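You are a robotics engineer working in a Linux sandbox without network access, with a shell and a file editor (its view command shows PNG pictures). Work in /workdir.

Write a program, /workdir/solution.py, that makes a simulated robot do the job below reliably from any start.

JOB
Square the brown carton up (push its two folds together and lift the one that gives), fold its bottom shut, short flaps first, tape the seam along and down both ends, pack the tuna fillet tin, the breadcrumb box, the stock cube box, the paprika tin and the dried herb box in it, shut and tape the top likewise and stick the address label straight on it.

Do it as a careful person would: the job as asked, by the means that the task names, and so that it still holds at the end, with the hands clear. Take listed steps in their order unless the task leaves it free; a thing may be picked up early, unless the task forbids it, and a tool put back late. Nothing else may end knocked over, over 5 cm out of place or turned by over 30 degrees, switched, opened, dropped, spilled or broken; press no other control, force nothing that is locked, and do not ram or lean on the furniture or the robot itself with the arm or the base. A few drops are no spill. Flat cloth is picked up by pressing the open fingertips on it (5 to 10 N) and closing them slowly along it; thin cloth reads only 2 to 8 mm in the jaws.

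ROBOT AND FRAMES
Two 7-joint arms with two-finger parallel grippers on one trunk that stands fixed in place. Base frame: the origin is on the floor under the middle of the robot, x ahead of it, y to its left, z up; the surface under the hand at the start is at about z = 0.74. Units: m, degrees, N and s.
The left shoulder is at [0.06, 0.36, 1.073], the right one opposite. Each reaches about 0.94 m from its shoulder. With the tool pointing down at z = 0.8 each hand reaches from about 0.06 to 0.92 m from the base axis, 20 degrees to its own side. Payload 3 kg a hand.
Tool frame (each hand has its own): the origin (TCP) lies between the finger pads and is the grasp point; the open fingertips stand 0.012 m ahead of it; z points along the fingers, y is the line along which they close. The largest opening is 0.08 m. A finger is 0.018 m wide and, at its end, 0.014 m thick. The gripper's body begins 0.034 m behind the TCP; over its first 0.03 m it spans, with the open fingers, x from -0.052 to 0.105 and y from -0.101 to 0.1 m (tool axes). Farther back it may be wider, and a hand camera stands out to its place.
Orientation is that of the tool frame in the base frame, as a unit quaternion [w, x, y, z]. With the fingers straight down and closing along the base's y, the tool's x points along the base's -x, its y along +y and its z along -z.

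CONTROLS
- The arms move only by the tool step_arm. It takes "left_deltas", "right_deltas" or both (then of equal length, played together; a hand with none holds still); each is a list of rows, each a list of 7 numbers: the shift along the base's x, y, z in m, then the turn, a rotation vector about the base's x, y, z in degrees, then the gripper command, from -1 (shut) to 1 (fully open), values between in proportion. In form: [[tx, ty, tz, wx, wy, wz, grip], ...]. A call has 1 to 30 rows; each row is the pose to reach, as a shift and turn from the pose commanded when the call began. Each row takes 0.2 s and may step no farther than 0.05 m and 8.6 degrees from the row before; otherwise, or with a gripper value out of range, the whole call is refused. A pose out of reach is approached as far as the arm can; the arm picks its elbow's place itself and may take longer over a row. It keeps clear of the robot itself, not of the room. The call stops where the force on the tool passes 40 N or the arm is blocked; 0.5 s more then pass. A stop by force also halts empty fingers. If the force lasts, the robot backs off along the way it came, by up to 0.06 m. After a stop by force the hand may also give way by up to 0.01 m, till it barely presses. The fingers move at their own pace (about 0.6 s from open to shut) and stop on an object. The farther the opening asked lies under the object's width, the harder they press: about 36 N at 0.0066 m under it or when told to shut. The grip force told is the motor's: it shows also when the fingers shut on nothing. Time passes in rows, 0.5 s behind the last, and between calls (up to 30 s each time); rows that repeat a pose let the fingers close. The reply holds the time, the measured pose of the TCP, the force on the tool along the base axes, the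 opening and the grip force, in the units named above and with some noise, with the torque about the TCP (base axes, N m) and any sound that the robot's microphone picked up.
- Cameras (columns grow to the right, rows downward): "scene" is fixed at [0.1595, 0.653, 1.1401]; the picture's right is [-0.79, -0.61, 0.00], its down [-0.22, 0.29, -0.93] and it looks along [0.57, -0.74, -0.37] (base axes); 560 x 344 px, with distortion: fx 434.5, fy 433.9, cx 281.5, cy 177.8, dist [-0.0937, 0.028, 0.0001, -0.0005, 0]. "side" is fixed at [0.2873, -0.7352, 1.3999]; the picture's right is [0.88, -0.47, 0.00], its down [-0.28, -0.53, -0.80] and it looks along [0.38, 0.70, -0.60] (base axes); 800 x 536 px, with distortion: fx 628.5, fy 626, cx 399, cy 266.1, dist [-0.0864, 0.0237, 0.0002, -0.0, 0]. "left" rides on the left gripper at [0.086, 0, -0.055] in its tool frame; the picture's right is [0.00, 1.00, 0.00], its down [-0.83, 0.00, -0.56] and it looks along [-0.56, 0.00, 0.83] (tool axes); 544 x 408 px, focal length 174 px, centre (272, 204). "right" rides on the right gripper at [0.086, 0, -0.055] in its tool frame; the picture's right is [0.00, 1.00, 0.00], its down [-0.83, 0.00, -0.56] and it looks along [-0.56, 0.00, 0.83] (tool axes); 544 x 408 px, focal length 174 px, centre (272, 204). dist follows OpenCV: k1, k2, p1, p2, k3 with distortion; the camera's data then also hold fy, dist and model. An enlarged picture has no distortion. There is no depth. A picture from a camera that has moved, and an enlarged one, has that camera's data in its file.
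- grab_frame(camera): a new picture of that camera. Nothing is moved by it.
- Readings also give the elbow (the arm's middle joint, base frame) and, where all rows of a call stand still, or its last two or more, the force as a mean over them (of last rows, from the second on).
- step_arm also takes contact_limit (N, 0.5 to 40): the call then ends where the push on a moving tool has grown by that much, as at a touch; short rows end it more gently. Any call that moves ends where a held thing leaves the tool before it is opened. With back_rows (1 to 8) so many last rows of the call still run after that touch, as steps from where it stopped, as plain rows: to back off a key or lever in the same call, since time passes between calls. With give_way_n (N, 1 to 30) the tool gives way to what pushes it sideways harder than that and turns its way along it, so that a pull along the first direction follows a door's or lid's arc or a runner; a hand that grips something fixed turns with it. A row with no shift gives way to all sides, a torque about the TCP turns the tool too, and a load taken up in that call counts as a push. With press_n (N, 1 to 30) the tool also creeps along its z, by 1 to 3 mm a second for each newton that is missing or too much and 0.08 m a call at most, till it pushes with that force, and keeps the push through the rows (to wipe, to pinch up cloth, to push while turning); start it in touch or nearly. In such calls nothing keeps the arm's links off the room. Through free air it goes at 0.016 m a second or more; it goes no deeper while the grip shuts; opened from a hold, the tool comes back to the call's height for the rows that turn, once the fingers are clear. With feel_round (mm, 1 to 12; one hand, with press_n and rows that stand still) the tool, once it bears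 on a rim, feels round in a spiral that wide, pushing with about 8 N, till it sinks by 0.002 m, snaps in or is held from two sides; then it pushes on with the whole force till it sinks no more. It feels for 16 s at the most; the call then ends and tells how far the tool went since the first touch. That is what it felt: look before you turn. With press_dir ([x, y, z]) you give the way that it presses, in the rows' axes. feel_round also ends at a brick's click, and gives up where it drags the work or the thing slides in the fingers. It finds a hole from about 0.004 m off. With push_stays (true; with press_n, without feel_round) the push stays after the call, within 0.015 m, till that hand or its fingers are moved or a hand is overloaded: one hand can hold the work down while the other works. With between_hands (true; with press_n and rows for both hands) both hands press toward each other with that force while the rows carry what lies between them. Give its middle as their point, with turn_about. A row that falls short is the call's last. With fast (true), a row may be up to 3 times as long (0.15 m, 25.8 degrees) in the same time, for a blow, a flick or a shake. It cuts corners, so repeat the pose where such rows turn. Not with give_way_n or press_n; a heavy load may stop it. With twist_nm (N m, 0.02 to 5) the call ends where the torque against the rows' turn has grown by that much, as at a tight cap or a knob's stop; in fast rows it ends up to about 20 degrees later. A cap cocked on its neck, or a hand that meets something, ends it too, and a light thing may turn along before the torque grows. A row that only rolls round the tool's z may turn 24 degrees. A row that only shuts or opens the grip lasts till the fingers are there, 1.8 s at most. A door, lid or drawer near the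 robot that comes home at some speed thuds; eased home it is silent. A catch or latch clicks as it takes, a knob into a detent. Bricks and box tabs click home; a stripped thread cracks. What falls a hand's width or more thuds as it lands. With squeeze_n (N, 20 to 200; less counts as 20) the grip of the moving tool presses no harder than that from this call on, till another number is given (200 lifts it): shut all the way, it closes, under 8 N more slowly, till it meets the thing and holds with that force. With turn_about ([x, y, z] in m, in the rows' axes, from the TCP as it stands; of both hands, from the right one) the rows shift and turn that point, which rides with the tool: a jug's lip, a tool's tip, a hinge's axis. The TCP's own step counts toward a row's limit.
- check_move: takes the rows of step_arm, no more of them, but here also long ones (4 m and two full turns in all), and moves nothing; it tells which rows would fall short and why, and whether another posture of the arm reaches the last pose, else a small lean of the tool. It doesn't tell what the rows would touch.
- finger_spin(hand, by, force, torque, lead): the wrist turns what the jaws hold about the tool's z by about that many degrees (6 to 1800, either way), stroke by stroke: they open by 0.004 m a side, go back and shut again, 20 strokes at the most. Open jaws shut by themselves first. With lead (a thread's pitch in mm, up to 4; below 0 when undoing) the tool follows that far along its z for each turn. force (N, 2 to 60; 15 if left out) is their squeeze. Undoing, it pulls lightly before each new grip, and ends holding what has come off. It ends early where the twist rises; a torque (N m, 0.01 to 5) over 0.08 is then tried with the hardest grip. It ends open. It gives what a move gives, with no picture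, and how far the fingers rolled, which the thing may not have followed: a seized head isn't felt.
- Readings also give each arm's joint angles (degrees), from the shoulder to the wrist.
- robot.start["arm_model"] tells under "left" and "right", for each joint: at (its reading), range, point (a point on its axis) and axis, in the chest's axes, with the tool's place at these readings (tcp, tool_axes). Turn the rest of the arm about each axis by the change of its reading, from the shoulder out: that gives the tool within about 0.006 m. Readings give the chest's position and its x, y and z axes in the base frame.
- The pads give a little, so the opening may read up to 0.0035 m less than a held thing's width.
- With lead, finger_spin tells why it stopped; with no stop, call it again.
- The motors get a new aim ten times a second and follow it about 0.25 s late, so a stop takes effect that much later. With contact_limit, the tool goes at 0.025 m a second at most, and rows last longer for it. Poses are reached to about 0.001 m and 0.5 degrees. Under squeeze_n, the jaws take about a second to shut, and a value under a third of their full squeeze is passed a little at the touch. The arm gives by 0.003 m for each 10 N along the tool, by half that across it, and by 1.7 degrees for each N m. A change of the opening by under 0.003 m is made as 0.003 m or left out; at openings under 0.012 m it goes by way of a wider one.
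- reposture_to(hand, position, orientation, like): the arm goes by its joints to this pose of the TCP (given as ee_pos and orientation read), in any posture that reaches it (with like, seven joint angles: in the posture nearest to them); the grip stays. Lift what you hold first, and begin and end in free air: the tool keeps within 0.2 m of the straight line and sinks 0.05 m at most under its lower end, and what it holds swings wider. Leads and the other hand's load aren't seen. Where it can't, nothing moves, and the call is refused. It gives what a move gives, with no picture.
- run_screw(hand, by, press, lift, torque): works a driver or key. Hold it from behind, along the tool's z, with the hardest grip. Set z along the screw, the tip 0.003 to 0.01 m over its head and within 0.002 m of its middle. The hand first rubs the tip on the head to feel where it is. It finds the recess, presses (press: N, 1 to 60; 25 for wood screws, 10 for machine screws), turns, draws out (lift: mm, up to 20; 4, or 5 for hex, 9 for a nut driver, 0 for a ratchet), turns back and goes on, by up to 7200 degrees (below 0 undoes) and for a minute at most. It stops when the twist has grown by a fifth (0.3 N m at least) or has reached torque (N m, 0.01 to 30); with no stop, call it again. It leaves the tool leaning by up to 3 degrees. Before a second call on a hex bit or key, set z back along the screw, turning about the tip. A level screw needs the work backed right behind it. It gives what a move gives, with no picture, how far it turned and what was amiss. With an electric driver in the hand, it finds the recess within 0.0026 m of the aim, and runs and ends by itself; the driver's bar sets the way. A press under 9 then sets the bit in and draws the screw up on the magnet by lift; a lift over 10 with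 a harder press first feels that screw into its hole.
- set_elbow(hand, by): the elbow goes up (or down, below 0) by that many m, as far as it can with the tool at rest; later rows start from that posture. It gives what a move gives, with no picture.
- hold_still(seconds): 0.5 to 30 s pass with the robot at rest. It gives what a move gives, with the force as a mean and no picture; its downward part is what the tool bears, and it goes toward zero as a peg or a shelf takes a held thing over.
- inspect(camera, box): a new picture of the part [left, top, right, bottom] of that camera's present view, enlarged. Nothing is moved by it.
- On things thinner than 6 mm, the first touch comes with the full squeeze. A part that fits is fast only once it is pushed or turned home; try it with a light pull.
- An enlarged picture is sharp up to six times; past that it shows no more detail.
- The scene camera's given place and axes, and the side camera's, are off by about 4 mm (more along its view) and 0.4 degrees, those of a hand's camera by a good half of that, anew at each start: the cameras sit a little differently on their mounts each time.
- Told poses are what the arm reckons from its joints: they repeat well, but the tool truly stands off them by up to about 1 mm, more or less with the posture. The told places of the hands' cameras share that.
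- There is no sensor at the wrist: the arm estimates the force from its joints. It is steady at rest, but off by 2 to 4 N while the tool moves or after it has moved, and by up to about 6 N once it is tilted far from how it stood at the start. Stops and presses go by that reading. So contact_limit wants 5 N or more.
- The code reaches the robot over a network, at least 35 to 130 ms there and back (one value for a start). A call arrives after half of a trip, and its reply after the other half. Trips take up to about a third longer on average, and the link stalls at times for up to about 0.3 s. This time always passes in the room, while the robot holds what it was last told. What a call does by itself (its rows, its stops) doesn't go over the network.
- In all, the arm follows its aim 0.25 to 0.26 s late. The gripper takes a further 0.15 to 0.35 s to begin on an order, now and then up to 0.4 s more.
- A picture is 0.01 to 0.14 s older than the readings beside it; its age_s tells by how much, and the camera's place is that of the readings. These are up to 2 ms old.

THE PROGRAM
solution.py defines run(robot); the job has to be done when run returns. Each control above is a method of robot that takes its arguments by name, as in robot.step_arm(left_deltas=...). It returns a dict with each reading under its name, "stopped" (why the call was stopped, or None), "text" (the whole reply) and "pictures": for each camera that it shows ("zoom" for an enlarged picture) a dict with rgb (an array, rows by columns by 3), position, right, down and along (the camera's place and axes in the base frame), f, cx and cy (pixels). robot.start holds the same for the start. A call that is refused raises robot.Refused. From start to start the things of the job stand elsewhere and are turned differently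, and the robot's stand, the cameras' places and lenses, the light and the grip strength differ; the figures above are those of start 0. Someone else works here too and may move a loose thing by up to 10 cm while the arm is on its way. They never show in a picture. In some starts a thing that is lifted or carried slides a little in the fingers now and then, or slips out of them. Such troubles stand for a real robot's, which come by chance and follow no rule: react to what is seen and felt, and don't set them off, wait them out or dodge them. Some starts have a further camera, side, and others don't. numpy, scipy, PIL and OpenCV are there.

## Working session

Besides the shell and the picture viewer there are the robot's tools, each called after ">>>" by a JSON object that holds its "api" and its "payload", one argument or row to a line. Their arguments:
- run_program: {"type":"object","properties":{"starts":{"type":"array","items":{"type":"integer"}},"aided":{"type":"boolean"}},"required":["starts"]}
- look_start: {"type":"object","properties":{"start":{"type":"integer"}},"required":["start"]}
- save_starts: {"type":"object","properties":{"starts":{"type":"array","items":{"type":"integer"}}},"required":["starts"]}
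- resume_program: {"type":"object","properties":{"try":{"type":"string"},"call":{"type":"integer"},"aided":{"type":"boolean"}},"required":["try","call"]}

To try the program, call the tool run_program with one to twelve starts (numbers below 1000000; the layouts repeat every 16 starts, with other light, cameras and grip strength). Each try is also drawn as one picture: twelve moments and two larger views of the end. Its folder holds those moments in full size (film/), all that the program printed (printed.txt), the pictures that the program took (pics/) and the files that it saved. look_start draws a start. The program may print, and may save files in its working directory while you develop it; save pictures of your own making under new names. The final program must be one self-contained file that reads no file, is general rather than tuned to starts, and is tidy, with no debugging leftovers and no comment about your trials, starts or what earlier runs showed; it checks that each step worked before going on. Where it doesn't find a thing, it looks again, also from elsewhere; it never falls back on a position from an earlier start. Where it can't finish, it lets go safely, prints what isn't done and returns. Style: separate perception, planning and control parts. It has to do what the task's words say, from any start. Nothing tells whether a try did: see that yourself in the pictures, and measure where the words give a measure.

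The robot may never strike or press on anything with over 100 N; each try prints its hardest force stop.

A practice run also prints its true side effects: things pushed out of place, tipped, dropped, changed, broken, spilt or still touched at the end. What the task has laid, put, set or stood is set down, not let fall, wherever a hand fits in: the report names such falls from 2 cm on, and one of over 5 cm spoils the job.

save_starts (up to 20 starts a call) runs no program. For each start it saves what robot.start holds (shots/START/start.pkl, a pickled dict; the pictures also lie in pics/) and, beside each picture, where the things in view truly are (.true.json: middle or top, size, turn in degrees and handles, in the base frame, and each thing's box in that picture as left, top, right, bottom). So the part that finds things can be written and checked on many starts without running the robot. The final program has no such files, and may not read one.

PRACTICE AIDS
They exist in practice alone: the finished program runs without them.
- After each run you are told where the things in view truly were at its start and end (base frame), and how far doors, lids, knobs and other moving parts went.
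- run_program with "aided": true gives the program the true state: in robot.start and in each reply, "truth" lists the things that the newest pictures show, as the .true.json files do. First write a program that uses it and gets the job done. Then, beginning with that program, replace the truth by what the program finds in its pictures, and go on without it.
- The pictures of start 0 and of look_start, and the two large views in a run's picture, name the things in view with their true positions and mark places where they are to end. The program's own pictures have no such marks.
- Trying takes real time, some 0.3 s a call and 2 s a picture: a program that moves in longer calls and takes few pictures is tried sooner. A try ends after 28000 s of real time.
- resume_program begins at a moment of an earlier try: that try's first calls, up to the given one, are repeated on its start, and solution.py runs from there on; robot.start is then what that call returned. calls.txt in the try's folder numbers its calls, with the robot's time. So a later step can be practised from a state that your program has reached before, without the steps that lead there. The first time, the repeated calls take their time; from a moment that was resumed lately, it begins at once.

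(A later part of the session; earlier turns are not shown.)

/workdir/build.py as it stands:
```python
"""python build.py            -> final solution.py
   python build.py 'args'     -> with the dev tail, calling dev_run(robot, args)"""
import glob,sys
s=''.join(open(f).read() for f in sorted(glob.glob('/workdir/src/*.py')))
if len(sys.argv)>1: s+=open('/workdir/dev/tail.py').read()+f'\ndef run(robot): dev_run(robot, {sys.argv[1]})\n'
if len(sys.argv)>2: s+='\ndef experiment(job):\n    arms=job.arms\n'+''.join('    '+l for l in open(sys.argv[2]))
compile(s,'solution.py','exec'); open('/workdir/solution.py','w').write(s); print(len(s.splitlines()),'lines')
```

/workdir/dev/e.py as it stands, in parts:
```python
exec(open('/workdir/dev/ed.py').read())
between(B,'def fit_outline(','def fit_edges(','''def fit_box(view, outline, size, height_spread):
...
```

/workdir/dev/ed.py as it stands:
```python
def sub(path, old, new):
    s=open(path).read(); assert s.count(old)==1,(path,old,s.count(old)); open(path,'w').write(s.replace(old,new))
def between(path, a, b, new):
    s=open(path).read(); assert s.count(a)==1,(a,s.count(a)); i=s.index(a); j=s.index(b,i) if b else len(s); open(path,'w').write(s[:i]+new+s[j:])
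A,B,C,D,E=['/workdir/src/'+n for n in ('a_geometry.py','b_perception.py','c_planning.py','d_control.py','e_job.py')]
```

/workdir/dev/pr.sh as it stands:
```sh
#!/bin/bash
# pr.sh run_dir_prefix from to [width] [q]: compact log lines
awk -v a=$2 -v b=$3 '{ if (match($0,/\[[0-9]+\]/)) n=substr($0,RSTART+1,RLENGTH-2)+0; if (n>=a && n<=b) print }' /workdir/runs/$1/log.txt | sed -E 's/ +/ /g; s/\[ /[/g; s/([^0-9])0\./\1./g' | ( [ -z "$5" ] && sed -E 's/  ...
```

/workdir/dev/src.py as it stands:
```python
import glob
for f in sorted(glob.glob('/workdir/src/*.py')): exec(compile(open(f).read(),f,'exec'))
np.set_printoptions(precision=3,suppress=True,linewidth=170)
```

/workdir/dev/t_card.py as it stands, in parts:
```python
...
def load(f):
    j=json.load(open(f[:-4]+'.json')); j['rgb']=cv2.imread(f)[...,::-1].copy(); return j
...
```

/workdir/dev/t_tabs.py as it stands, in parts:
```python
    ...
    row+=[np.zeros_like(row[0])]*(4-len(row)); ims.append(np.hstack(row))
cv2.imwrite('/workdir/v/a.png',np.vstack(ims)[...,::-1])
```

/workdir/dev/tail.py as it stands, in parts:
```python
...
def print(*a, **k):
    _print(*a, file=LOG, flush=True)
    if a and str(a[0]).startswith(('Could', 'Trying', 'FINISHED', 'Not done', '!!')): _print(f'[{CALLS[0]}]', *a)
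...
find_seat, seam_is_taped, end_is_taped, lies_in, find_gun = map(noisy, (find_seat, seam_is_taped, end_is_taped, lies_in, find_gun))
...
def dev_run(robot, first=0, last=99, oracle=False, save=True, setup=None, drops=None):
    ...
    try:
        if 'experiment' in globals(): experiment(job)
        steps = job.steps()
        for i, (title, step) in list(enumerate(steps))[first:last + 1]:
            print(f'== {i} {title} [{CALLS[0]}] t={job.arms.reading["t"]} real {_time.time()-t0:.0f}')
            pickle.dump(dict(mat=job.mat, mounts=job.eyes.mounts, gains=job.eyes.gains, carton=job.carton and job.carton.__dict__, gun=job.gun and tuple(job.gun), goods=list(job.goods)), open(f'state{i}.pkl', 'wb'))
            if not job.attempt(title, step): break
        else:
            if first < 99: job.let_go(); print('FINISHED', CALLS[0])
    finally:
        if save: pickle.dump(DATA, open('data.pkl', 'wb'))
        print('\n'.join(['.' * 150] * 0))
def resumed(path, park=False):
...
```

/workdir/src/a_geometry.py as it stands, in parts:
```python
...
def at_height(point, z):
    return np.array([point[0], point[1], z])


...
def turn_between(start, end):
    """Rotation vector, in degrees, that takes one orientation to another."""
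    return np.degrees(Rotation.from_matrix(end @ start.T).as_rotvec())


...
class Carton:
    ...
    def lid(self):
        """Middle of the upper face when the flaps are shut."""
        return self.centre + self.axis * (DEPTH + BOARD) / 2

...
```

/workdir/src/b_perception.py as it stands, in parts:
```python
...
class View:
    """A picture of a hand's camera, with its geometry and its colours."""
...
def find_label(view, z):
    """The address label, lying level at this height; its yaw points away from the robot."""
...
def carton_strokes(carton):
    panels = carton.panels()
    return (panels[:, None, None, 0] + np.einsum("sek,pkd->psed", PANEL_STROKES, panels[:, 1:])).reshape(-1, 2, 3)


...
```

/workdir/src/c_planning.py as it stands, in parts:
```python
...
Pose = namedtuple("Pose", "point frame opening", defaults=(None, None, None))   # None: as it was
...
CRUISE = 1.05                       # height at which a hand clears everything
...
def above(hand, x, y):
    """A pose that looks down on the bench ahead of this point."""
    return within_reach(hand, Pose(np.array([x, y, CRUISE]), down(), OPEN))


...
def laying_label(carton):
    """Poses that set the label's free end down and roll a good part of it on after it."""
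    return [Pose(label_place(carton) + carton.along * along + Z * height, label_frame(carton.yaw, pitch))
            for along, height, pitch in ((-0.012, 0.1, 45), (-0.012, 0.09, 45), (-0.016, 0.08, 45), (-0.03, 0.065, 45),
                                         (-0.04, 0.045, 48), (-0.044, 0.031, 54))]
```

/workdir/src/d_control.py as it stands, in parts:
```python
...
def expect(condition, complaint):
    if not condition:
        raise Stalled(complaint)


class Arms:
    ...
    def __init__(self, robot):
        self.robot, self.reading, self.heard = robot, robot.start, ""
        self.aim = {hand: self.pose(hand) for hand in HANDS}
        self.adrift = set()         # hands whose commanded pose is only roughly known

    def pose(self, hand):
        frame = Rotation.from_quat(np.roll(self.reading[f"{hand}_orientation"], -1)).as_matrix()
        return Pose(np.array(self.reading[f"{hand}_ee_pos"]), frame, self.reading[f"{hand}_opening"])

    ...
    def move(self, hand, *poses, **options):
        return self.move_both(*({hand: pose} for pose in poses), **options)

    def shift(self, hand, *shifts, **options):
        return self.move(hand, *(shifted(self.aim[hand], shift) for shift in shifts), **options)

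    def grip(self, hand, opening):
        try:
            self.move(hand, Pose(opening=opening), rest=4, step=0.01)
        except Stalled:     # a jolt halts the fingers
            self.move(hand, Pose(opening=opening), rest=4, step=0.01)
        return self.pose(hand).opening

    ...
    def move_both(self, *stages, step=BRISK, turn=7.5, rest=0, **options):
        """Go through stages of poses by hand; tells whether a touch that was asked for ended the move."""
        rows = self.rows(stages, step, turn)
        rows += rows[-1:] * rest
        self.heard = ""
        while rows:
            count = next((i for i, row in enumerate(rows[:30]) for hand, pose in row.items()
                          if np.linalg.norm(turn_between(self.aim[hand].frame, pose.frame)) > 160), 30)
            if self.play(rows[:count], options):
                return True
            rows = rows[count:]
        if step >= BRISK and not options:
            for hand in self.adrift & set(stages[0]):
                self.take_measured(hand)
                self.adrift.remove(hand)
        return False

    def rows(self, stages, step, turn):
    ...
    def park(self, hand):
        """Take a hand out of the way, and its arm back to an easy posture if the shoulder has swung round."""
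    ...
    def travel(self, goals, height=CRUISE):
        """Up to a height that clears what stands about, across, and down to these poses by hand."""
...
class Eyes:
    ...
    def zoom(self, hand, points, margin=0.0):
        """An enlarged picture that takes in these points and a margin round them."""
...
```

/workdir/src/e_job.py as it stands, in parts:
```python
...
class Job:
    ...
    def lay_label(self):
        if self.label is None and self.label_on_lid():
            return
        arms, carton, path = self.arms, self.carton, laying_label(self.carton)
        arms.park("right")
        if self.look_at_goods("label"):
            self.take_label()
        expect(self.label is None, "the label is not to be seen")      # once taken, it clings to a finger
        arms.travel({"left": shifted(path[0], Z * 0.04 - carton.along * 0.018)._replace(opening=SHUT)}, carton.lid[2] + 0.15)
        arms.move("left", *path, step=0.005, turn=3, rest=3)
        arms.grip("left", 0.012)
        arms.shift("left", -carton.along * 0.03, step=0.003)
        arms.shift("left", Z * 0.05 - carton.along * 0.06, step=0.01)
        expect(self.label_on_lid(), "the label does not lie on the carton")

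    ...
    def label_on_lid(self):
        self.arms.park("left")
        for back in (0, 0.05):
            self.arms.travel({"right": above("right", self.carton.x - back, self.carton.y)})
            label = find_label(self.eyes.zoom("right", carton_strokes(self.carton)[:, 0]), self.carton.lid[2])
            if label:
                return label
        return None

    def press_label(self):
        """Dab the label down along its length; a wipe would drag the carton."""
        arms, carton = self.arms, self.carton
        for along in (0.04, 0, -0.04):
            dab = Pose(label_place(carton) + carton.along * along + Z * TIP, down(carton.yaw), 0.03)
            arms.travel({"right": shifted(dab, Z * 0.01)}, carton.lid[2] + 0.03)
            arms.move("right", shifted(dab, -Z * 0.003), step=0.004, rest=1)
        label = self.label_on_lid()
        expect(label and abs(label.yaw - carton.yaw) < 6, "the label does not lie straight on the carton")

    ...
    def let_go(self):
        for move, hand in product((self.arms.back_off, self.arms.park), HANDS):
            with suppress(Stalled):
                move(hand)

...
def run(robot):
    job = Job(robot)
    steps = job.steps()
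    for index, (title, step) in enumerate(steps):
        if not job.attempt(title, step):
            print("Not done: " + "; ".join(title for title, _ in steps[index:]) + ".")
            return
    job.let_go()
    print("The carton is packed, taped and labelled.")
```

```bash
cd /workdir; python - <<'EOF'
exec(open('/workdir/dev/ed.py').read())
sub(D,'''        self.adrift = set()         # hands whose commanded pose is only roughly known
''','''        self.adrift = set()         # hands whose commanded pose is only roughly known
        self.batch = 30             # rows a call
''')
sub(D,'''enumerate(rows[:30]) for hand, pose in row.items()
                          if np.linalg.norm(turn_between(self.aim[hand].frame, pose.frame)) > 160), 30)''','''enumerate(rows[:self.batch]) for hand, pose in row.items()
                          if np.linalg.norm(turn_between(self.aim[hand].frame, pose.frame)) > 160), self.batch)''')
sub(E,'''        arms.grip("left", 0.012)
        arms.shift("left", -carton.along * 0.03, step=0.003)
        arms.shift("left", Z * 0.05 - carton.along * 0.06, step=0.01)
        expect(self.label_on_lid()''','''        arms.batch = 5      # short calls from here on, as the controller may break long ones off
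        arms.grip("left", 0.012)
        arms.shift("left", -carton.along * 0.03, step=0.003)
        arms.shift("left", Z * 0.05 - carton.along * 0.06, step=0.016)
        expect(self.label_on_lid()''')
sub(E,'''        self.arms.park("left")
        for back in (0, 0.05):
            self.arms.travel({"right": above("right", self.carton.x - back, self.carton.y)})
            label = find_label(self.eyes.zoom("right", carton_strokes(self.carton)[:, 0]), self.carton.lid[2])
''','''        carton = self.carton
        aside = Pose(at_height([0.6, carton.y + 0.34], CRUISE))
        for back in (0, 0.05):
            self.arms.move_both({"left": aside, "right": above("right", carton.x - back, carton.y)})
            label = find_label(self.eyes.zoom("right", carton_strokes(carton)[:, 0]), carton.lid[2])
''')
sub(E,'for along in (0.04, 0, -0.04):','for along in (-0.04, 0, 0.04):')
sub(E,'''    job.let_go()
    print("The carton''','''    print("The carton''')
sub('/workdir/dev/tail.py',"if first < 99: job.let_go(); print('FINISHED', CALLS[0])","if first < 99: print('FINISHED', CALLS[0], f'real {_time.time()-t0:.0f}')")
EOF
cat > /tmp/exp.py <<'EOF'
spy=arms.robot
resumed('/workdir/runs/097_start149/state14.pkl')(job)
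carton=job.carton; path=laying_label(carton)
arms.move("left", *path, step=0.005, turn=3, rest=3)
arms.batch=5
arms.grip("left", 0.012)
arms.shift("left", -carton.along * 0.03, step=0.003)
arms.shift("left", Z * 0.05 - carton.along * 0.06, step=0.016)
print('!!',job.label_on_lid())
EOF
python build.py 'first=15' /tmp/exp.py
cd dev; cat > t_152.py <<'EOF'
from src import *
import pickle
D=pickle.load(open('/workdir/runs/097_start152/data.pkl','rb'))
ims=[]
for d in D:
    if 366<=d['call']<=381:
        ims.append(cv2.putText(cv2.resize(d['picture']['rgb'],(450,338)),f"{d['call']} {d['who'][-1]}",(3,14),0,0.5,(255,255,0)))
        print(d['call'],d['who'],find_gun(View(d['picture'],d['gains'],d['mount'])),np.round(d['pose'][0],3))
ims=(ims+[ims[0]*0]*6)[:6]
cv2.imwrite('/workdir/v/a.png',np.vstack([np.hstack(ims[:3]),np.hstack(ims[3:])])[...,::-1])
EOF
python t_152.py; cd ..; dev/pr.sh 097_start152 356 381 140
```

```text
2206 lines
366 ['attempt', 'seal', 'use_gun', 'put_gun_down', 'skim', 'look_at_seat'] None [ 0.632 -0.36   1.029]
372 ['attempt', 'seal', 'use_gun', 'locate'] None [ 0.637 -0.365  1.111]
374 ['attempt', 'seal', 'use_gun', 'take_gun', 'look_for_gun', 'search'] Gun(hub=array([ 0.566, -0.41 ,  0.79 ]), yaw=np.float64(-99.41083892099235)) [ 0.66  -0.51   1.051]
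376 ['attempt', 'seal', 'use_gun', 'take_gun'] None [ 0.555 -0.324  0.922]
378 ['attempt', 'seal', 'use_gun', 'take_gun', 'look_for_gun', 'search'] Gun(hub=array([ 0.566, -0.41 ,  0.79 ]), yaw=np.float64(-99.62544812176628)) [ 0.659 -0.51   1.05 ]
380 ['attempt', 'seal', 'use_gun', 'take_gun'] None [ 0.556 -0.324  0.922]
 [356] take_gun R p[.764 -.544 .771] F[-2 1 2] o22 g33 
 [357] take_gun R p[.764 -.544 .796] F[0 0 -4] o22 g32 
 [358] lay_tape R p[.61 -.398 .945] F[-2 0 -5] o22 g32 
 [359] lay_tape R p[.632 -.36 .956] F[-3 1 0] o34 g32 
 find_seat [360] [. . .073]
Trying again: the tape gun has slipped.
 [361] withdraw_gun R p[.62 -.359 1.04 ] F[-2 2 -5] o22 g32 
 find_seat [362] [. . .073]
 [363] skim R p[.633 -.359 1.114] F[-1 1 -4] o22 g32 
 find_seat [364] [. . .074]
 [365] skim R p[.632 -.36 1.029] F[0 1 -4] o22 g32 
 find_seat [366] [. . .073]
 [367] skim R p[.599 -.368 1.018] F[0 1 1] o0 g23 stopped in row 10 (right hand): the held thing left the tool; the commanded pose is now th
 [368] put_gun_down R p[.599 -.368 1.018] F[-1 2 1] o50 g0 
 [369] put_gun_down R p[.599 -.369 1.05 ] F[0 0 0] o50 g0 
 [370] seal L p[.565 -.192 .852] F[2 2 12] o60 g0 
 [371] locate R p[.637 -.365 1.111] F[-1 -1 1] o80 g0 
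 LOCATE [372] seen (.6373,-.1958) yaw .0 skew 89.7 flaps [90 90 90 90] s.89 | true None
 [373] search R p[.66 -.51 1.051] F[0 0 1] o80 g0 
 find_gun [374] Gun(hub=array([.566, -.41 , .79 ]), yaw=np.float64(-99.41083892099235))
 [375] take_gun R p[.555 -.324 .921] F[-1 0 1] o50 g0 
 find_gun [376] None
 [377] search R p[.659 -.51 1.05 ] F[-1 0 1] o80 g0 
 find_gun [378] Gun(hub=array([.566, -.41 , .79 ]), yaw=np.float64(-99.62544812176628))
 [379] take_gun R p[.555 -.324 .922] F[0 0 0] o50 g0 
 find_gun [380] None
 [381] search R p[.66 -.51 1.051] F[0 0 1] o80 g0 
```

>>> {"api": "resume_program", "payload": {
  "try": "097_start149",
  "call": 478,
  "aided": false
}}

```text
start 149: the program ran to its end; ended at 1015 s after 19 calls; force stops 0; side effects: none; picture: runs/110_start149/film.png
truly, at the start (base frame, m): brown carton middle [0.621, -0.209, 0.744], turned -83.0 degrees; tuna fillet tin middle [0.585, 0.136, 0.753], turned -82.0 degrees; brown carton inside top [0.582, -0.214, 0.82], turned -83.0 degrees; breadcrumb box middle [0.678, 0.098, 0.756], turned -71.0 degrees; stock cube box middle [0.554, 0.001, 0.752], turned 50.0 degrees; paprika tin middle [0.643, -0.012, 0.755], turned 77.0 degrees; dried herb box middle [0.71, -0.005, 0.753], turned -88.0 degrees; address label middle [0.796, 0.097, 0.815], turned -109.0 degrees; brown carton back bottom flap middle [0.557, -0.368, 0.753], turned to 0.0 degrees (shut 90.0, open 0.0); brown carton right bottom flap middle [0.566, -0.403, 0.746], turned to -0.0 degrees (shut 90.0, open 0.0); brown carton back wall middle [0.64, -0.357, 0.753], turned to 178.0 degrees (shut 90.0, open 0.0); brown carton right wall middle [0.645, -0.392, 0.746], turned to 2.0 degrees (shut 90.0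, open 0.0); slim hot pepper tuna can middle [0.605, 0.263, 0.768], turned -65.0 degrees; slim sweet corn tuna can middle [0.688, 0.263, 0.768], turned -65.0 degrees; brown carton front bottom flap middle [0.538, -0.22, 0.744], turned to 0.0 degrees (shut 90.0, open 0.0); brown carton back top flap middle [0.723, -0.346, 0.753], turned to 0.0 degrees (shut 90.0, open 0.0)
truly, at the end (base frame, m): brown carton middle [0.638, -0.213, 0.789], turned 1.0 degrees; address label middle [0.638, -0.26, 0.837], turned -89.0 degrees; brown carton front top flap middle [0.639, -0.251, 0.835], turned to 90.2 degrees (shut 90.0, open 0.0); brown carton back top flap middle [0.637, -0.328, 0.835], turned to 90.0 degrees (shut 90.0, open 0.0); brown carton right top flap middle [0.712, -0.287, 0.831], turned to 89.9 degrees (shut 90.0, open 0.0); brown carton left top flap middle [0.564, -0.293, 0.831], turned to 89.9 degrees (shut 90.0, open 0.0); brown carton back wall middle [0.638, -0.367, 0.789], turned to 88.5 degrees (shut 90.0, open 0.0); brown carton right wall middle [0.75, -0.287, 0.789], turned to 91.5 degrees (shut 90.0, open 0.0); brown carton left wall middle [0.526, -0.293, 0.789], turned to 91.5 degrees (shut 90.0, open 0.0); brown carton back bottom flap middle [0.637, -0.328, 0.744], turned to 90.0 degrees (shut 90.0, open 0.0); slim hot pepper tuna can middle [0.605, 0.263, 0.768], turned -65.0 degrees; label feeder middle [0.82, 0.088, 0.777], turned -109.0 degrees; slim sweet corn tuna can middle [0.688, 0.263, 0.768], turned -65.0 degrees; slim sweet pepper tuna can middle [0.771, 0.263, 0.768], turned -125.0 degrees; slim sweet corn tuna can middle [0.605, 0.345, 0.768], turned -125.0 degrees; slim sweet pepper tuna can middle [0.688, 0.345, 0.768], turned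 -45.0 degrees
truly, parts that move: brown carton back bottom flap turns from 90 (shut) to 0 (open) degrees: 0 at the start, 0 to 90 on the way, 90 at the end; brown carton right bottom flap turns from 90 (shut) to 0 (open) degrees: -0 at the start, -0 to -0 on the way, -0 at the end; brown carton back wall turns from 90 (shut) to 0 (open) degrees: 178 at the start, 88.5 to 178 on the way, 88.5 at the end; brown carton right wall turns from 90 (shut) to 0 (open) degrees: 2 at the start, 2 to 91.5 on the way, 91.5 at the end; brown carton front bottom flap turns from 90 (shut) to 0 (open) degrees: 0 at the start, 0 to 0 on the way, 0 at the end; brown carton back top flap turns from 90 (shut) to 0 (open) degrees: 0 at the start, 0 to 90.1 on the way, 90 at the end; brown carton front top flap turns from 90 (shut) to 0 (open) degrees: 90.3 at the start, 90.2 to 90.3 on the way, 90.2 at the end; brown carton left top flap turns from 90 (shut) to 0 (open) degrees: 90 at the start, 89.9 to 90 on the way, 89.9 at the end
[9] !! Box(centre=array([ 0.638, -0.26 ,  0.837]), yaw=np.float64(0.9570002050904236), size=(0.114, 0.076, 0.001))
[19] FINISHED 19 real 59
```

View /workdir/v/a.png

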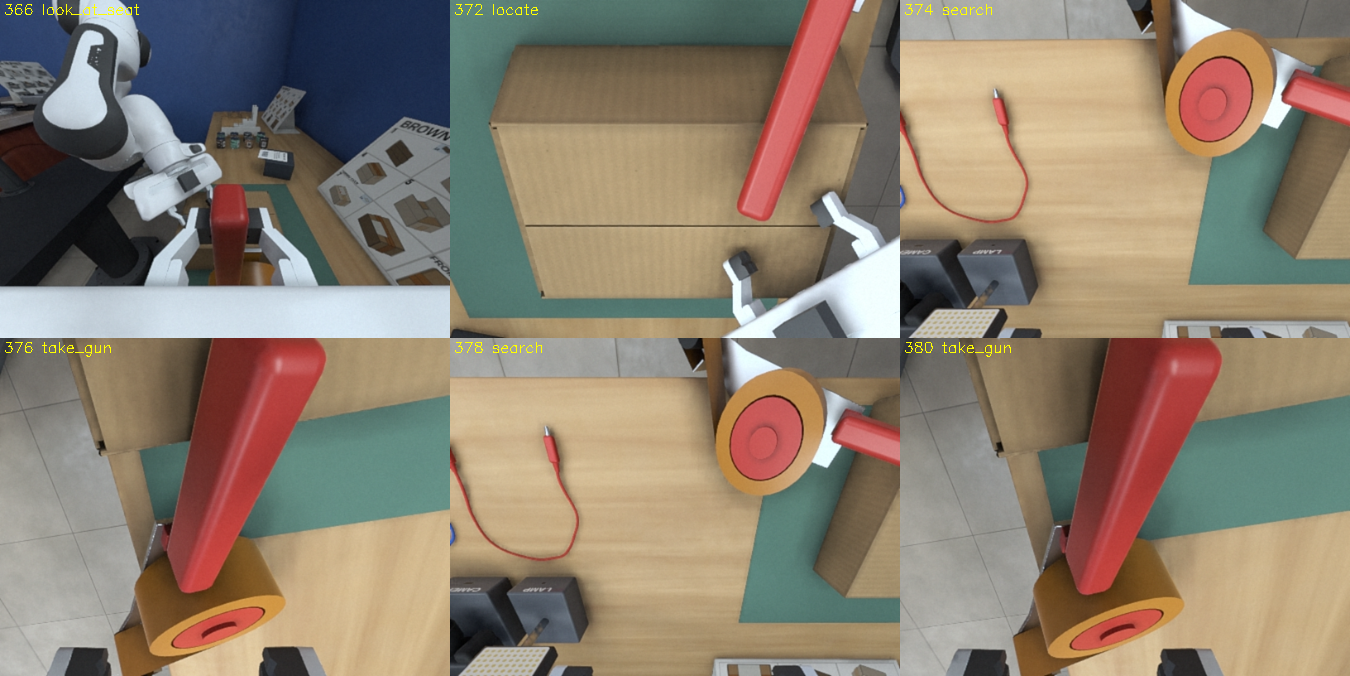

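```bash
cd /workdir && ls && wc -l src/*.py && ls runs | tail -30
```

```text
build.py
dev
mont.py
pics
runs
shots
solution.py
src
src_bak_074
src_bak_078
src_bak_080
src_bak_085
src_bak_086
src_bak_094
src_bak_097
start0
v
   226 src/a_geometry.py
   506 src/b_perception.py
   481 src/c_planning.py
   179 src/d_control.py
   654 src/e_job.py
  2046 total
094_start145
094_start146
094_start147
095_start136
096_start146
097_start148
097_start149
097_start150
097_start151
097_start152
097_start153
097_start154
097_start155
097_start156
097_start157
097_start158
097_start159
098_start156
099_start156
100_start156
101_start156
102_start156
103_start156
104_start156
105_start149
106_start149
107_start149
108_start149
109_start149
110_start149
```

```bash
cd /workdir && cat src/e_job.py | sed -n 1,420p
```

```text
# =============================================================================
# The job
# =============================================================================

class Job:
    """The steps of the job. Each begins with a look, so that it can be tried again."""

    def __init__(self, robot):
        self.arms = Arms(robot)
        self.eyes = Eyes(self.arms)
        self.mat = self.card = self.carton = self.views = self.label = self.clutter = None
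        self.gun = self.gun_home = self.seat = self.hanging = None
        self.goods = dict.fromkeys(GOODS)       # those still to be packed, as last seen
        self.taped = False                      # whether the upper flaps are

    def steps(self):
        return [("look the bench over", self.survey),
                ("square the carton up", self.square_up),
                ("stand the carton on end", self.stand_up),
                ("fold the bottom's short flaps", self.fold_short_flaps),
                ("shut and tape the bottom", self.seal),
                ("turn the carton over", self.turn_over),
                ("spread the top's long flaps", self.open_top),
                *((f"pack the {name}", partial(self.pack, name)) for name in GOODS),
                ("fold the top's short flaps", self.fold_short_flaps),
                ("shut and tape the top", self.seal),
                ("lay the label on the carton", self.lay_label),
                ("press the label down", self.press_label)]

    # ---- looking --------------------------------------------------------------------------------

    def survey(self):
        for y in (-0.3, -0.5, -0.15):
            self.arms.travel({"left": above("left", 0.6, y + 0.45), "right": above("right", 0.6, y)})
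            views = [self.eyes.wide(hand) for hand in HANDS]
            self.mat = find_mat(views[1])
            if self.mat is not None:
                break
        expect(self.mat is not None, "the mat is not to be seen")
        self.arms.travel({hand: beside(hand, work_spot(self.mat)) for hand in HANDS})
        views += [self.eyes.zoom(hand, mat_box(self.mat).corners(), 0.025) for hand in HANDS]
        self.eyes.mounts, self.mat = calibrate_mounts(views, HANDS * 2, self.mat)
        self.card, self.clutter = find_card(views[1], self.mat), Clutter(self.mat)
        self.look_for_gun()
        expect(self.look_at_goods("label"), "the label is not to be seen")

    def search(self, hand, places, reach, find):
        """Look at the bench round each place in turn, until the thing is found."""
        for x, y in places:
            self.arms.travel({hand: above(hand, min(x - 0.04, 0.68), y)})
            found = find(self.eyes.zoom(hand, Box(np.array([x, y, TABLE + 0.04]), 0, (*reach, 0.08)).corners()))
            if found is not None:
                return found
        return None

    def look_for_gun(self):
        places = [(0.7, self.mat[1] - offset) for offset in (0.33, 0.22, 0.42, 0.1)]
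        gun = self.search("right", places, (0.42, 0.3), find_gun)
        expect(gun, "the tape gun is not to be seen")
        self.gun = gun

    def look_at_goods(self, wanted):
        """Note where the goods, the label and the clutter are; gives the wanted thing, if it shows from anywhere."""
        def note(view):
            found = {name: find_good(view, name, name == wanted) for name in self.goods}
            self.goods.update({name: box for name, box in found.items() if box})
            found["label"] = find_label(view, LABEL_HEIGHT)
            self.label = found["label"] or self.label
            if self.label:
                carton = carton_boxes(self.carton) if self.carton and not self.carton.lying else []
                self.clutter.update(view, [*filter(None, self.goods.values()), *label_boxes(self.label), mat_box(self.mat), *carton])
            return found[wanted]

        places = [(x, self.mat[1] + offset) for x, offset in ((0.73, 0.35), (0.66, 0.28), (0.73, 0.48), (0.6, 0.45))]
        return self.search("left", places, (0.44, 0.44), note)

    def obstacles(self, but=None):
        goods = [box for name, box in self.goods.items() if name != but]
        return list(filter(None, [self.card, self.clutter, *gun_boxes(self.gun), *label_boxes(self.label), *goods]))

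    def locate(self, guess, unsure=(), hands=HANDS, skew_spread=3, others=()):
        """Find the carton, which has about this shape or one of the others, from beside it."""
        for margin, aside in ((0.06 if others else 0.008, 0), (0.1, 0), (0.1, -0.06)):
            self.arms.move_both({hand: beside(hand, guess.centre + X * aside) for hand in hands})
            self.views = [self.eyes.zoom(hand, carton_strokes(guess)[:, 0], margin) for hand in hands]
            carton, support = max((find_carton(self.views, shape, self.mat, unsure, skew_spread) for shape in (guess, *others)),
                                  key=lambda found: found[1])
            if support > 0.55 and np.linalg.norm(carton.centre - guess.centre) < margin + 0.03:
                break
        if "left" in hands:
            self.arms.shift("left", Y * 0.1)
        expect(support > 0.55, "the carton is not to be seen as it should be")
        self.carton = carton
        return carton

    def locate_flat(self):
        for x, margin in ((0.62, 0.045), (0.56, 0.12), (0.68, 0.12)):
            self.arms.travel({"right": above("right", x, self.mat[1])})
            views = [self.eyes.zoom("right", mat_box(self.mat).corners(), margin)]
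            guess = place_carton(views, Carton(*self.mat[:2], -90, FLAT_SKEW, lying=True), self.mat, 60)
            self.carton, support = fit_carton(views, guess, 0.1, 0.1)
            if support > 0.5:
                return self.carton
        raise Stalled("the flat carton is not to be seen")

    # ---- squaring up ----------------------------------------------------------------------------

    def square_up(self):
        if self.carton and self.carton.skew > 62:
            return
        goal = plan_squaring(self.mat, self.obstacles())
        merit = partial(squaring_merit, mat=self.mat, obstacles=self.obstacles())
        for slides in range(6):
            flat = self.locate_flat()
            near = np.linalg.norm(flat.centre - goal.centre) < 0.015 and abs(flat.yaw - goal.yaw) < 2.5 + 0.5 * slides
            if near and merit(flat) > merit(goal) - 0.003 * (1 + slides):
                break
            self.slide_flat(flat, goal)
        else:
            raise Stalled("the flat carton does not slide into place")
        arms, path = self.arms, Squaring(flat)
        apart = path.both(FLAT_SKEW, -0.013)
        arms.travel({hand: shifted(pose, Z * 0.012) for hand, pose in apart.items()})
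        arms.move_both(apart, path.both(FLAT_SKEW, 0.016), step=0.004, rest=2)
        arms.move_both(*(path.both(angle, 0.016) for angle in (4, 6, 8, 10, 13, 16, 20)), step=0.003)
        expect(-arms.force("left") @ flat.along > 12, "the fold does not rise")
        arms.move_both(*(path.both(angle, np.interp(angle, (66, 72), (0.004, 0.002)), np.interp(angle, (66, 84), (0, 0.005)))
                         for angle in range(24, 85, 6)), step=0.01, rest=1)
        arms.shift("left", Z * 0.003 - flat.along * 0.012, Z * 0.1 - flat.along * 0.05)
        arms.travel({"left": beside("left", flat.centre + Y * 0.1)})
        # Card springs back, so the folds are bent well past square.
        arms.move("right", *(path.right(angle, 0, np.interp(angle, (100, 125), (0.005, 0.007)))
                             for angle in (*range(90, 130, 6), 134)), step=0.015, rest=1)
        arms.move("right", *(path.right(angle, 0, np.interp(angle, (100, 125), (-0.003, 0.005)))
                             for angle in range(128, 73, -6)), step=0.015, rest=1)
        arms.shift("right", flat.along * 0.03 + Z * 0.05, flat.along * 0.03 + Z * 0.15)
        expect(self.locate(path.result(76), skew_spread=8).skew > 62, "the carton does not stay open")

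    def slide_flat(self, flat, goal):
        arms = self.arms
        arms.travel({"right": Pose(at_height(flat.centre, MAT + 0.028), down(flat.yaw + 90), OPEN)})
        arms.move("right", Pose(), press_n=6, rest=8)
        arms.move("right", *sliding(flat, goal, self.mat, arms.aim["right"].point[2]), press_n=6, step=0.01, turn=2)
        arms.shift("right", Z * 0.1)

    def stand_up(self):
        """Take the carton by a flap and stand it on the work spot."""
        arms, carton = self.arms, self.carton
        goal = Carton(*work_spot(self.mat)[:2], 6, carton.skew, on_flaps=True)
        if np.linalg.norm(carton.centre - goal.centre) < 0.025 and abs(carton.yaw - goal.yaw) < 10:
            return
        grasp = pinch(carton, upper_hinge(carton), 60) if carton.lying else standing(carton)
        back = -grasp.frame[:, 2]
        under = np.cross(grasp.frame[:, 2], carton.along) * carton.lying
        arms.travel({"left": beside("left", goal.centre + Y * 0.15),
                     "right": shifted(grasp, back * 0.08 + Z * 0.06)._replace(opening=OPEN)})
        arms.move("right", shifted(grasp, under * 0.015 + back * 0.05), shifted(grasp, under * 0.015))
        arms.move("right", shifted(grasp, under * 0.01)._replace(opening=0.03), grasp._replace(opening=SHUT), step=0.003, rest=3)
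        try:
            expect(arms.pose("right").opening > 0.0015, "the fingers miss the flap")
            arms.move("right", *(standing_up(carton) if carton.lying else [shifted(grasp, Z * 0.04)]))
            arms.move("right", shifted(standing(goal), Z * 0.025), rest=1)
            arms.move("right", shifted(standing(goal), -Z * 0.008), step=0.004, contact_limit=8)
        finally:
            arms.grip("right", 0.04)
        arms.shift("right", Z * 0.07)
        arms.park("right")
        self.locate(goal)

    # ---- flaps ----------------------------------------------------------------------------------

    def spread_long_flaps(self, angle):
        """Bend both long flaps outward, so that a hand has room between them."""
        def fingers(angle, radius, gap=0.0):
            return {hand: spreading(self.carton, hand, angle, radius, gap) for hand in HANDS}

        inside = fingers(0, 0.058, 0.012)
        self.arms.move_both({hand: shifted(pose, Z * 0.055) for hand, pose in inside.items()}, inside)
        self.arms.move_both(*(fingers(bend, np.interp(bend, (60, 70), (0.058, 0.05))) for bend in (*range(0, angle, 10), angle)),
                            step=0.008, rest=1)
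        sprung = 0.55 * (angle - 8)
        self.arms.move_both(*(fingers(bend, 0.055) for bend in np.arange(angle - 10, sprung - 20, -10)), step=0.015)
        self.arms.move_both({hand: shifted(self.arms.aim[hand], Z * 0.08 + Y * SIDE[hand] * 0.02) for hand in HANDS})
        self.locate(self.carton.with_folds(left=-sprung, right=-sprung), HANDS)

    def open_top(self):
        self.spread_long_flaps(165)
        expect(max(self.carton.fold(hand) for hand in HANDS) < -70, "the long flaps do not stay spread")

    def fold_short_flaps(self):
        self.locate(self.carton, WALLS)
        if max(self.carton.fold(hand) for hand in HANDS) > -25:
            self.spread_long_flaps(80)
        for name in ("near", "far"):
            carton, start = self.carton, self.carton.fold(name)
            if start > 48:
                continue
            tips = [folding_short(carton, name, angle)
                    for angle in (start, *(a for a in (5, 10, 15, 22, *range(30, 101, 10)) if a > start + 2))]
            self.arms.move("right", shifted(tips[0], Z * 0.04), shifted(tips[0], Z * 0.008), rest=2)
            self.arms.move("right", *tips, step=0.006)
            self.arms.move("right", *(folding_short(carton, name, angle) for angle in (110, 120, 125)),
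                           step=0.005, rest=1, contact_limit=18)
            self.arms.move("right", *(folding_short(carton, name, angle) for angle in range(110, 49, -10)), step=0.012)
            self.arms.shift("right", Z * 0.09)
            self.locate(replace(carton.with_folds(**{name: 62}), skew=max(carton.skew, 86)), [name])
            expect(self.carton.fold(name) > 48, f"the {name} flap does not stay folded")

    def fold_long_flap(self, hand, offset=0.0):
        carton, start = self.carton, self.carton.fold(hand)
        outward = carton.wall(hand)[1]
        behind = folding_long(carton, hand, start - 21, offset)
        self.arms.move(hand, shifted(behind, Z * 0.12 + outward * 0.06), shifted(behind, outward * 0.05), behind)
        self.arms.move(hand, *(folding_long(carton, hand, angle, offset) for angle in np.arange(90, start - 15, -10)[::-1]),
                       step=0.009, rest=1)

    def shut_long_flaps(self):
        """Fold the long flaps over the short ones; the left hand ends holding both down at the near end."""
        arms, carton = self.arms, self.carton
        if carton.fold("right") < 0:
            hold = holding_short(carton)
            arms.move("right", shifted(hold, Z * 0.1), shifted(hold, Z * 0.045))
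            arms.move("right", hold, step=0.008, rest=1)
            self.fold_long_flap("left")
            arms.shift("right", Z * 0.12, Z * 0.12 - carton.across * 0.15)
        else:
            self.fold_long_flap("left")
        self.fold_long_flap("right", 0.05)
        arms.move("right", folding_long(carton, "right", 96, 0.05), step=0.004)
        arms.move("left", on_lid(carton, -0.04, 0.027, 0.002), on_lid(carton, -0.06, 0.02, 0.002, 20),
                  on_lid(carton, -0.07, 0, 0.002, 45), step=0.01, turn=4)
        arms.move("left", on_lid(carton, -0.07, 0, -0.006, 45), step=0.004, rest=1)
        arms.shift("right", Z * 0.05 - carton.across * 0.05, Z * 0.1 - carton.across * 0.16)

    # ---- taping ---------------------------------------------------------------------------------

    def seal(self):
        self.return_gun()
        if min(self.carton.fold(hand) for hand in HANDS) < 65 or not self.looks_taped():
            self.shut_long_flaps()
            for _ in range(3):
                if self.use_gun():
                    break
                self.arms.hold_down("left", 12)
            self.arms.shift("left", (Z + Y) * 0.05, Z * 0.12 + Y * 0.12)
            self.return_gun()
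            expect(self.looks_taped(), "the tape does not cover the seam and both ends")
        self.taped = True

    def use_gun(self):
        """Tape the flaps that the left hand holds down; tells whether the gun got to the end."""
        self.locate(replace(self.carton, flaps=(90,) * 4), hands=["right"])
        self.take_gun()
        try:
            self.lay_tape()
            return True
        except Stalled as trouble:
            print(f"Trying again: {trouble}.")
            return False
        finally:
            self.put_gun_down()

    def looks_taped(self):
        carton = self.locate(replace(self.carton, flaps=(90,) * 4))
        taped = seam_is_taped(self.views, carton)
        for name in ("near", "far") if taped else ():
            self.arms.travel({"right": over_end(carton, name)}, carton.lid[2] + 0.15)
            wall = Box(carton.wall(name)[0] + Z * 0.02, carton.yaw, (0.03, WIDTH, DEPTH))
            taped &= end_is_taped(self.eyes.zoom("right", wall.corners()), carton, name)
        self.arms.park("right")
        return taped

    def return_gun(self):
        """If the gun has been moved, see that it lies where it was taken from."""
        for _ in range(3) if self.gun_home else ():
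            self.look_for_gun()
            if np.linalg.norm(self.gun.hub - self.gun_home.hub) < 0.025 and abs(self.gun.yaw - self.gun_home.yaw) < 12:
                self.gun_home = None
                break
            self.take_gun()
            self.put_gun_down()
        expect(self.gun_home is None, "the tape gun is not back in its place")

    def take_gun(self):
        arms = self.arms
        self.look_for_gun()
        for _ in range(6):
            seen, grasp = self.gun, gun_grasp(self.gun)
            arms.travel({"right": shifted(grasp, Z * 0.15 - heading(seen.yaw) * 0.01)})
            gun = find_gun(self.eyes.zoom("right", Box(seen.hub - heading(seen.yaw) * 0.05, seen.yaw, (0.24, 0.2, 0)).corners()))
            if gun is None or np.linalg.norm(gun.hub - seen.hub) > 0.01:
                self.look_for_gun()
                continue
            self.gun, grasp = gun, gun_grasp(gun)
            arms.move("right", shifted(grasp, Z * 0.045))
            if not arms.move("right", grasp, step=0.004, contact_limit=10) and 0.016 < arms.grip("right", SHUT) < 0.027:
                self.gun_home = self.gun_home or gun
                with suppress(Stalled):
                    arms.shift("right", *(Z * height for height in (0.004, 0.012, SKIM)), step=GENTLE, rest=1)
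                if self.holds_gun():
                    return
            arms.grip("right", grasp.opening)
        raise Stalled("the tape gun cannot be grasped")

    def holds_gun(self):
        return self.arms.holds("right", 0.016)

    def look_at_seat(self):
        self.seat = find_seat(self.eyes.wide("right"), self.arms.pose("right"))
        return self.seat

    def gun_sits_well(self):
        return self.look_at_seat() is not None and self.seat.slide < 0.025 and self.seat.sag < 13

    def check_seat(self):
        expect(self.gun_sits_well(), "the tape gun has slipped")
        self.hanging = self.arms.force("right")

    def put_gun_down(self):
        """Lay the gun where it was taken from, or take the hand away if it has fallen."""
        arms, rest, swing = self.arms, gun_grasp(self.gun_home), gun_swing(self.carton)
        for _ in range(3):
            with suppress(Stalled):
                if arms.aim["right"].frame[2, 2] > -0.23:
                    self.withdraw_gun(swing[-1])
                upright = arms.aim["right"].frame[2, 2] + 0.01
                if self.holds_gun():
                    self.skim([pose for pose in swing[::-1] if pose.frame[2, 2] < upright])
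                    self.skim([shifted(rest, Z * SKIM)._replace(opening=SHUT)])
                break
        if self.holds_gun():
            arms.move("right", Pose(at_height(arms.aim["right"].point, rest.point[2] - 0.003)), step=0.004, contact_limit=12)
        arms.grip("right", rest.opening)
        arms.travel({"right": Pose(at_height(arms.aim["right"].point, CRUISE), rest.frame)})

    def withdraw_gun(self, side):
        """Take the hanging gun off the carton and down to this pose; on the way it has room to slide in the fingers."""
        arms, carton, high = self.arms, self.carton, shifted(side, Z * 0.085)
        along = (arms.aim["right"].point - carton.centre) @ carton.along
        if along > END and self.holds_gun():
            self.skim(round_corner(carton)[:1])
        else:
            off = shifted(arms.aim["right"], carton.along * 0.012 * np.sign(along) + Z * 0.012)
            way = high.point - off.point
            aside = shifted(off, carton.across * min(way @ carton.across, 0) + Z * max(way[2], 0))
            arms.move("right", within_reach("right", off), within_reach("right", aside), step=GENTLE)
        if self.holds_gun():
            self.skim([high])
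            self.skim([side], step=0.005, contact_limit=10)

    def skim(self, poses, step=GENTLE, **options):
        """Take the gun through these poses, as it sits in the fingers now."""
        seat = self.look_at_seat() or Seat(0, 0, 0)
        self.arms.move("right", *(seated(pose, seat) for pose in poses), step=step, **options)

    def roll(self, *places, step=0.005):
        """Take the roller through these places; tells whether tape came off the roll."""
        self.arms.move("right", *(seated(rolling(self.carton, *place), self.seat) for place in places), step=step, turn=4)
        expect("thud" not in self.arms.heard, "the tape gun has slipped")
        return "rip" in self.arms.heard

    def start_strip(self, place, inward, depth):
        """Ease the roller against the card until it lays tape or bears down firmly; gives the place to roll on from."""
        inward, place = np.r_[inward, 0, 0], np.array(place, float)
        for place in place + np.outer(np.arange(0, depth, 0.002), inward):
            if self.roll(place):
                return place + inward * 0.001
            if (self.arms.force("right") - self.hanging)[2] > 10:
                return place - inward * 0.001
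        # Against a wall a weak grip yields too soon; the more the handle is twisted in it, the harder it bites.
        twist = np.array([0, 0, 0, 3 * inward[0]])
        while twist.any() and abs(place[3]) < 17:
            place = place + twist
            if self.roll(place):
                return place + twist
        raise Stalled("the tape does not take")

    def roll_along_top(self, place, until, lean):
        """Roll toward the robot, bearing down more wherever the roll falls silent."""
        silent, count = 0.0, int((place[0] - until) / 0.012) + 1
        stride = np.array([until - place[0], 0, lean - place[2], 0]) / count
        for _ in range(count):
            place = place + stride
            silent = 0.0 if self.roll(place, step=0.007) else silent - stride[0]
            if silent > 0.03:
                place, silent = self.start_strip(place, (0, -1), 0.008), 0.0
        return place

    def lay_tape(self):
        """Up the far wall, along the seam, down the near wall, and cut."""
        arms, carton = self.arms, self.carton
        arms.move("right", *gun_swing(carton), step=GENTLE)
        self.check_seat()
        arms.move("right", *(seated(pose, self.seat) for pose in round_corner(carton)), step=0.01)
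        self.check_seat()
        self.roll((END + 0.022, -TAB, 5), step=GENTLE)
        along, _, _, twist = self.start_strip((END + 0.014, -TAB, 5, 0), (-1, 0), 0.02)
        for height in (-0.028, -0.009):
            if not self.roll((along, height, 5, twist)):
                along, _, _, twist = self.start_strip((along - 0.001, height, 5, twist), (-1, 0), 0.004)
        self.roll((along, -0.007, 5), (along + 0.009, -0.002, 5))
        self.check_seat()
        self.roll((along + 0.006, 0.013, 10), (END, 0.017, 15), (END - 0.012, 0.017, 25))
        place = self.start_strip((END - 0.012, 0.015, 25, 0), (0, -1), 0.022)
        place = self.roll_along_top(place, 0.02, 25)
        side = on_lid(carton, 0.02, 0.055, 0.004)
        arms.shift("left", Z * 0.02, Z * 0.05 + carton.across * 0.1)
        arms.move("left", shifted(side, Z * 0.03 + carton.across * 0.06), side)
        arms.hold_down("left", 14)
        place = self.roll_along_top(place, -0.04, 50)
        height = self.roll_along_top(place, 0.004 - END, 50)[1]
        self.roll((0.004 - END, height + 0.009, 50), (-END - 0.02, height + 0.009, 50),
                  (-END - 0.029, 0.004, 50), (-END - 0.029, -0.018, 50))
        along, _, _, twist = self.start_strip((-END - 0.021, -0.018, 50, 0), (1, 0), 0.02)
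        if not self.roll((along, -0.012, 50, twist), (along, -TAB, 50, twist)):
            along, _, _, twist = self.start_strip((along + 0.001, -TAB, 50, twist), (1, 0), 0.004)
        for lean in range(46, 25, -4):
            self.roll((along, -TAB, lean, twist))
```

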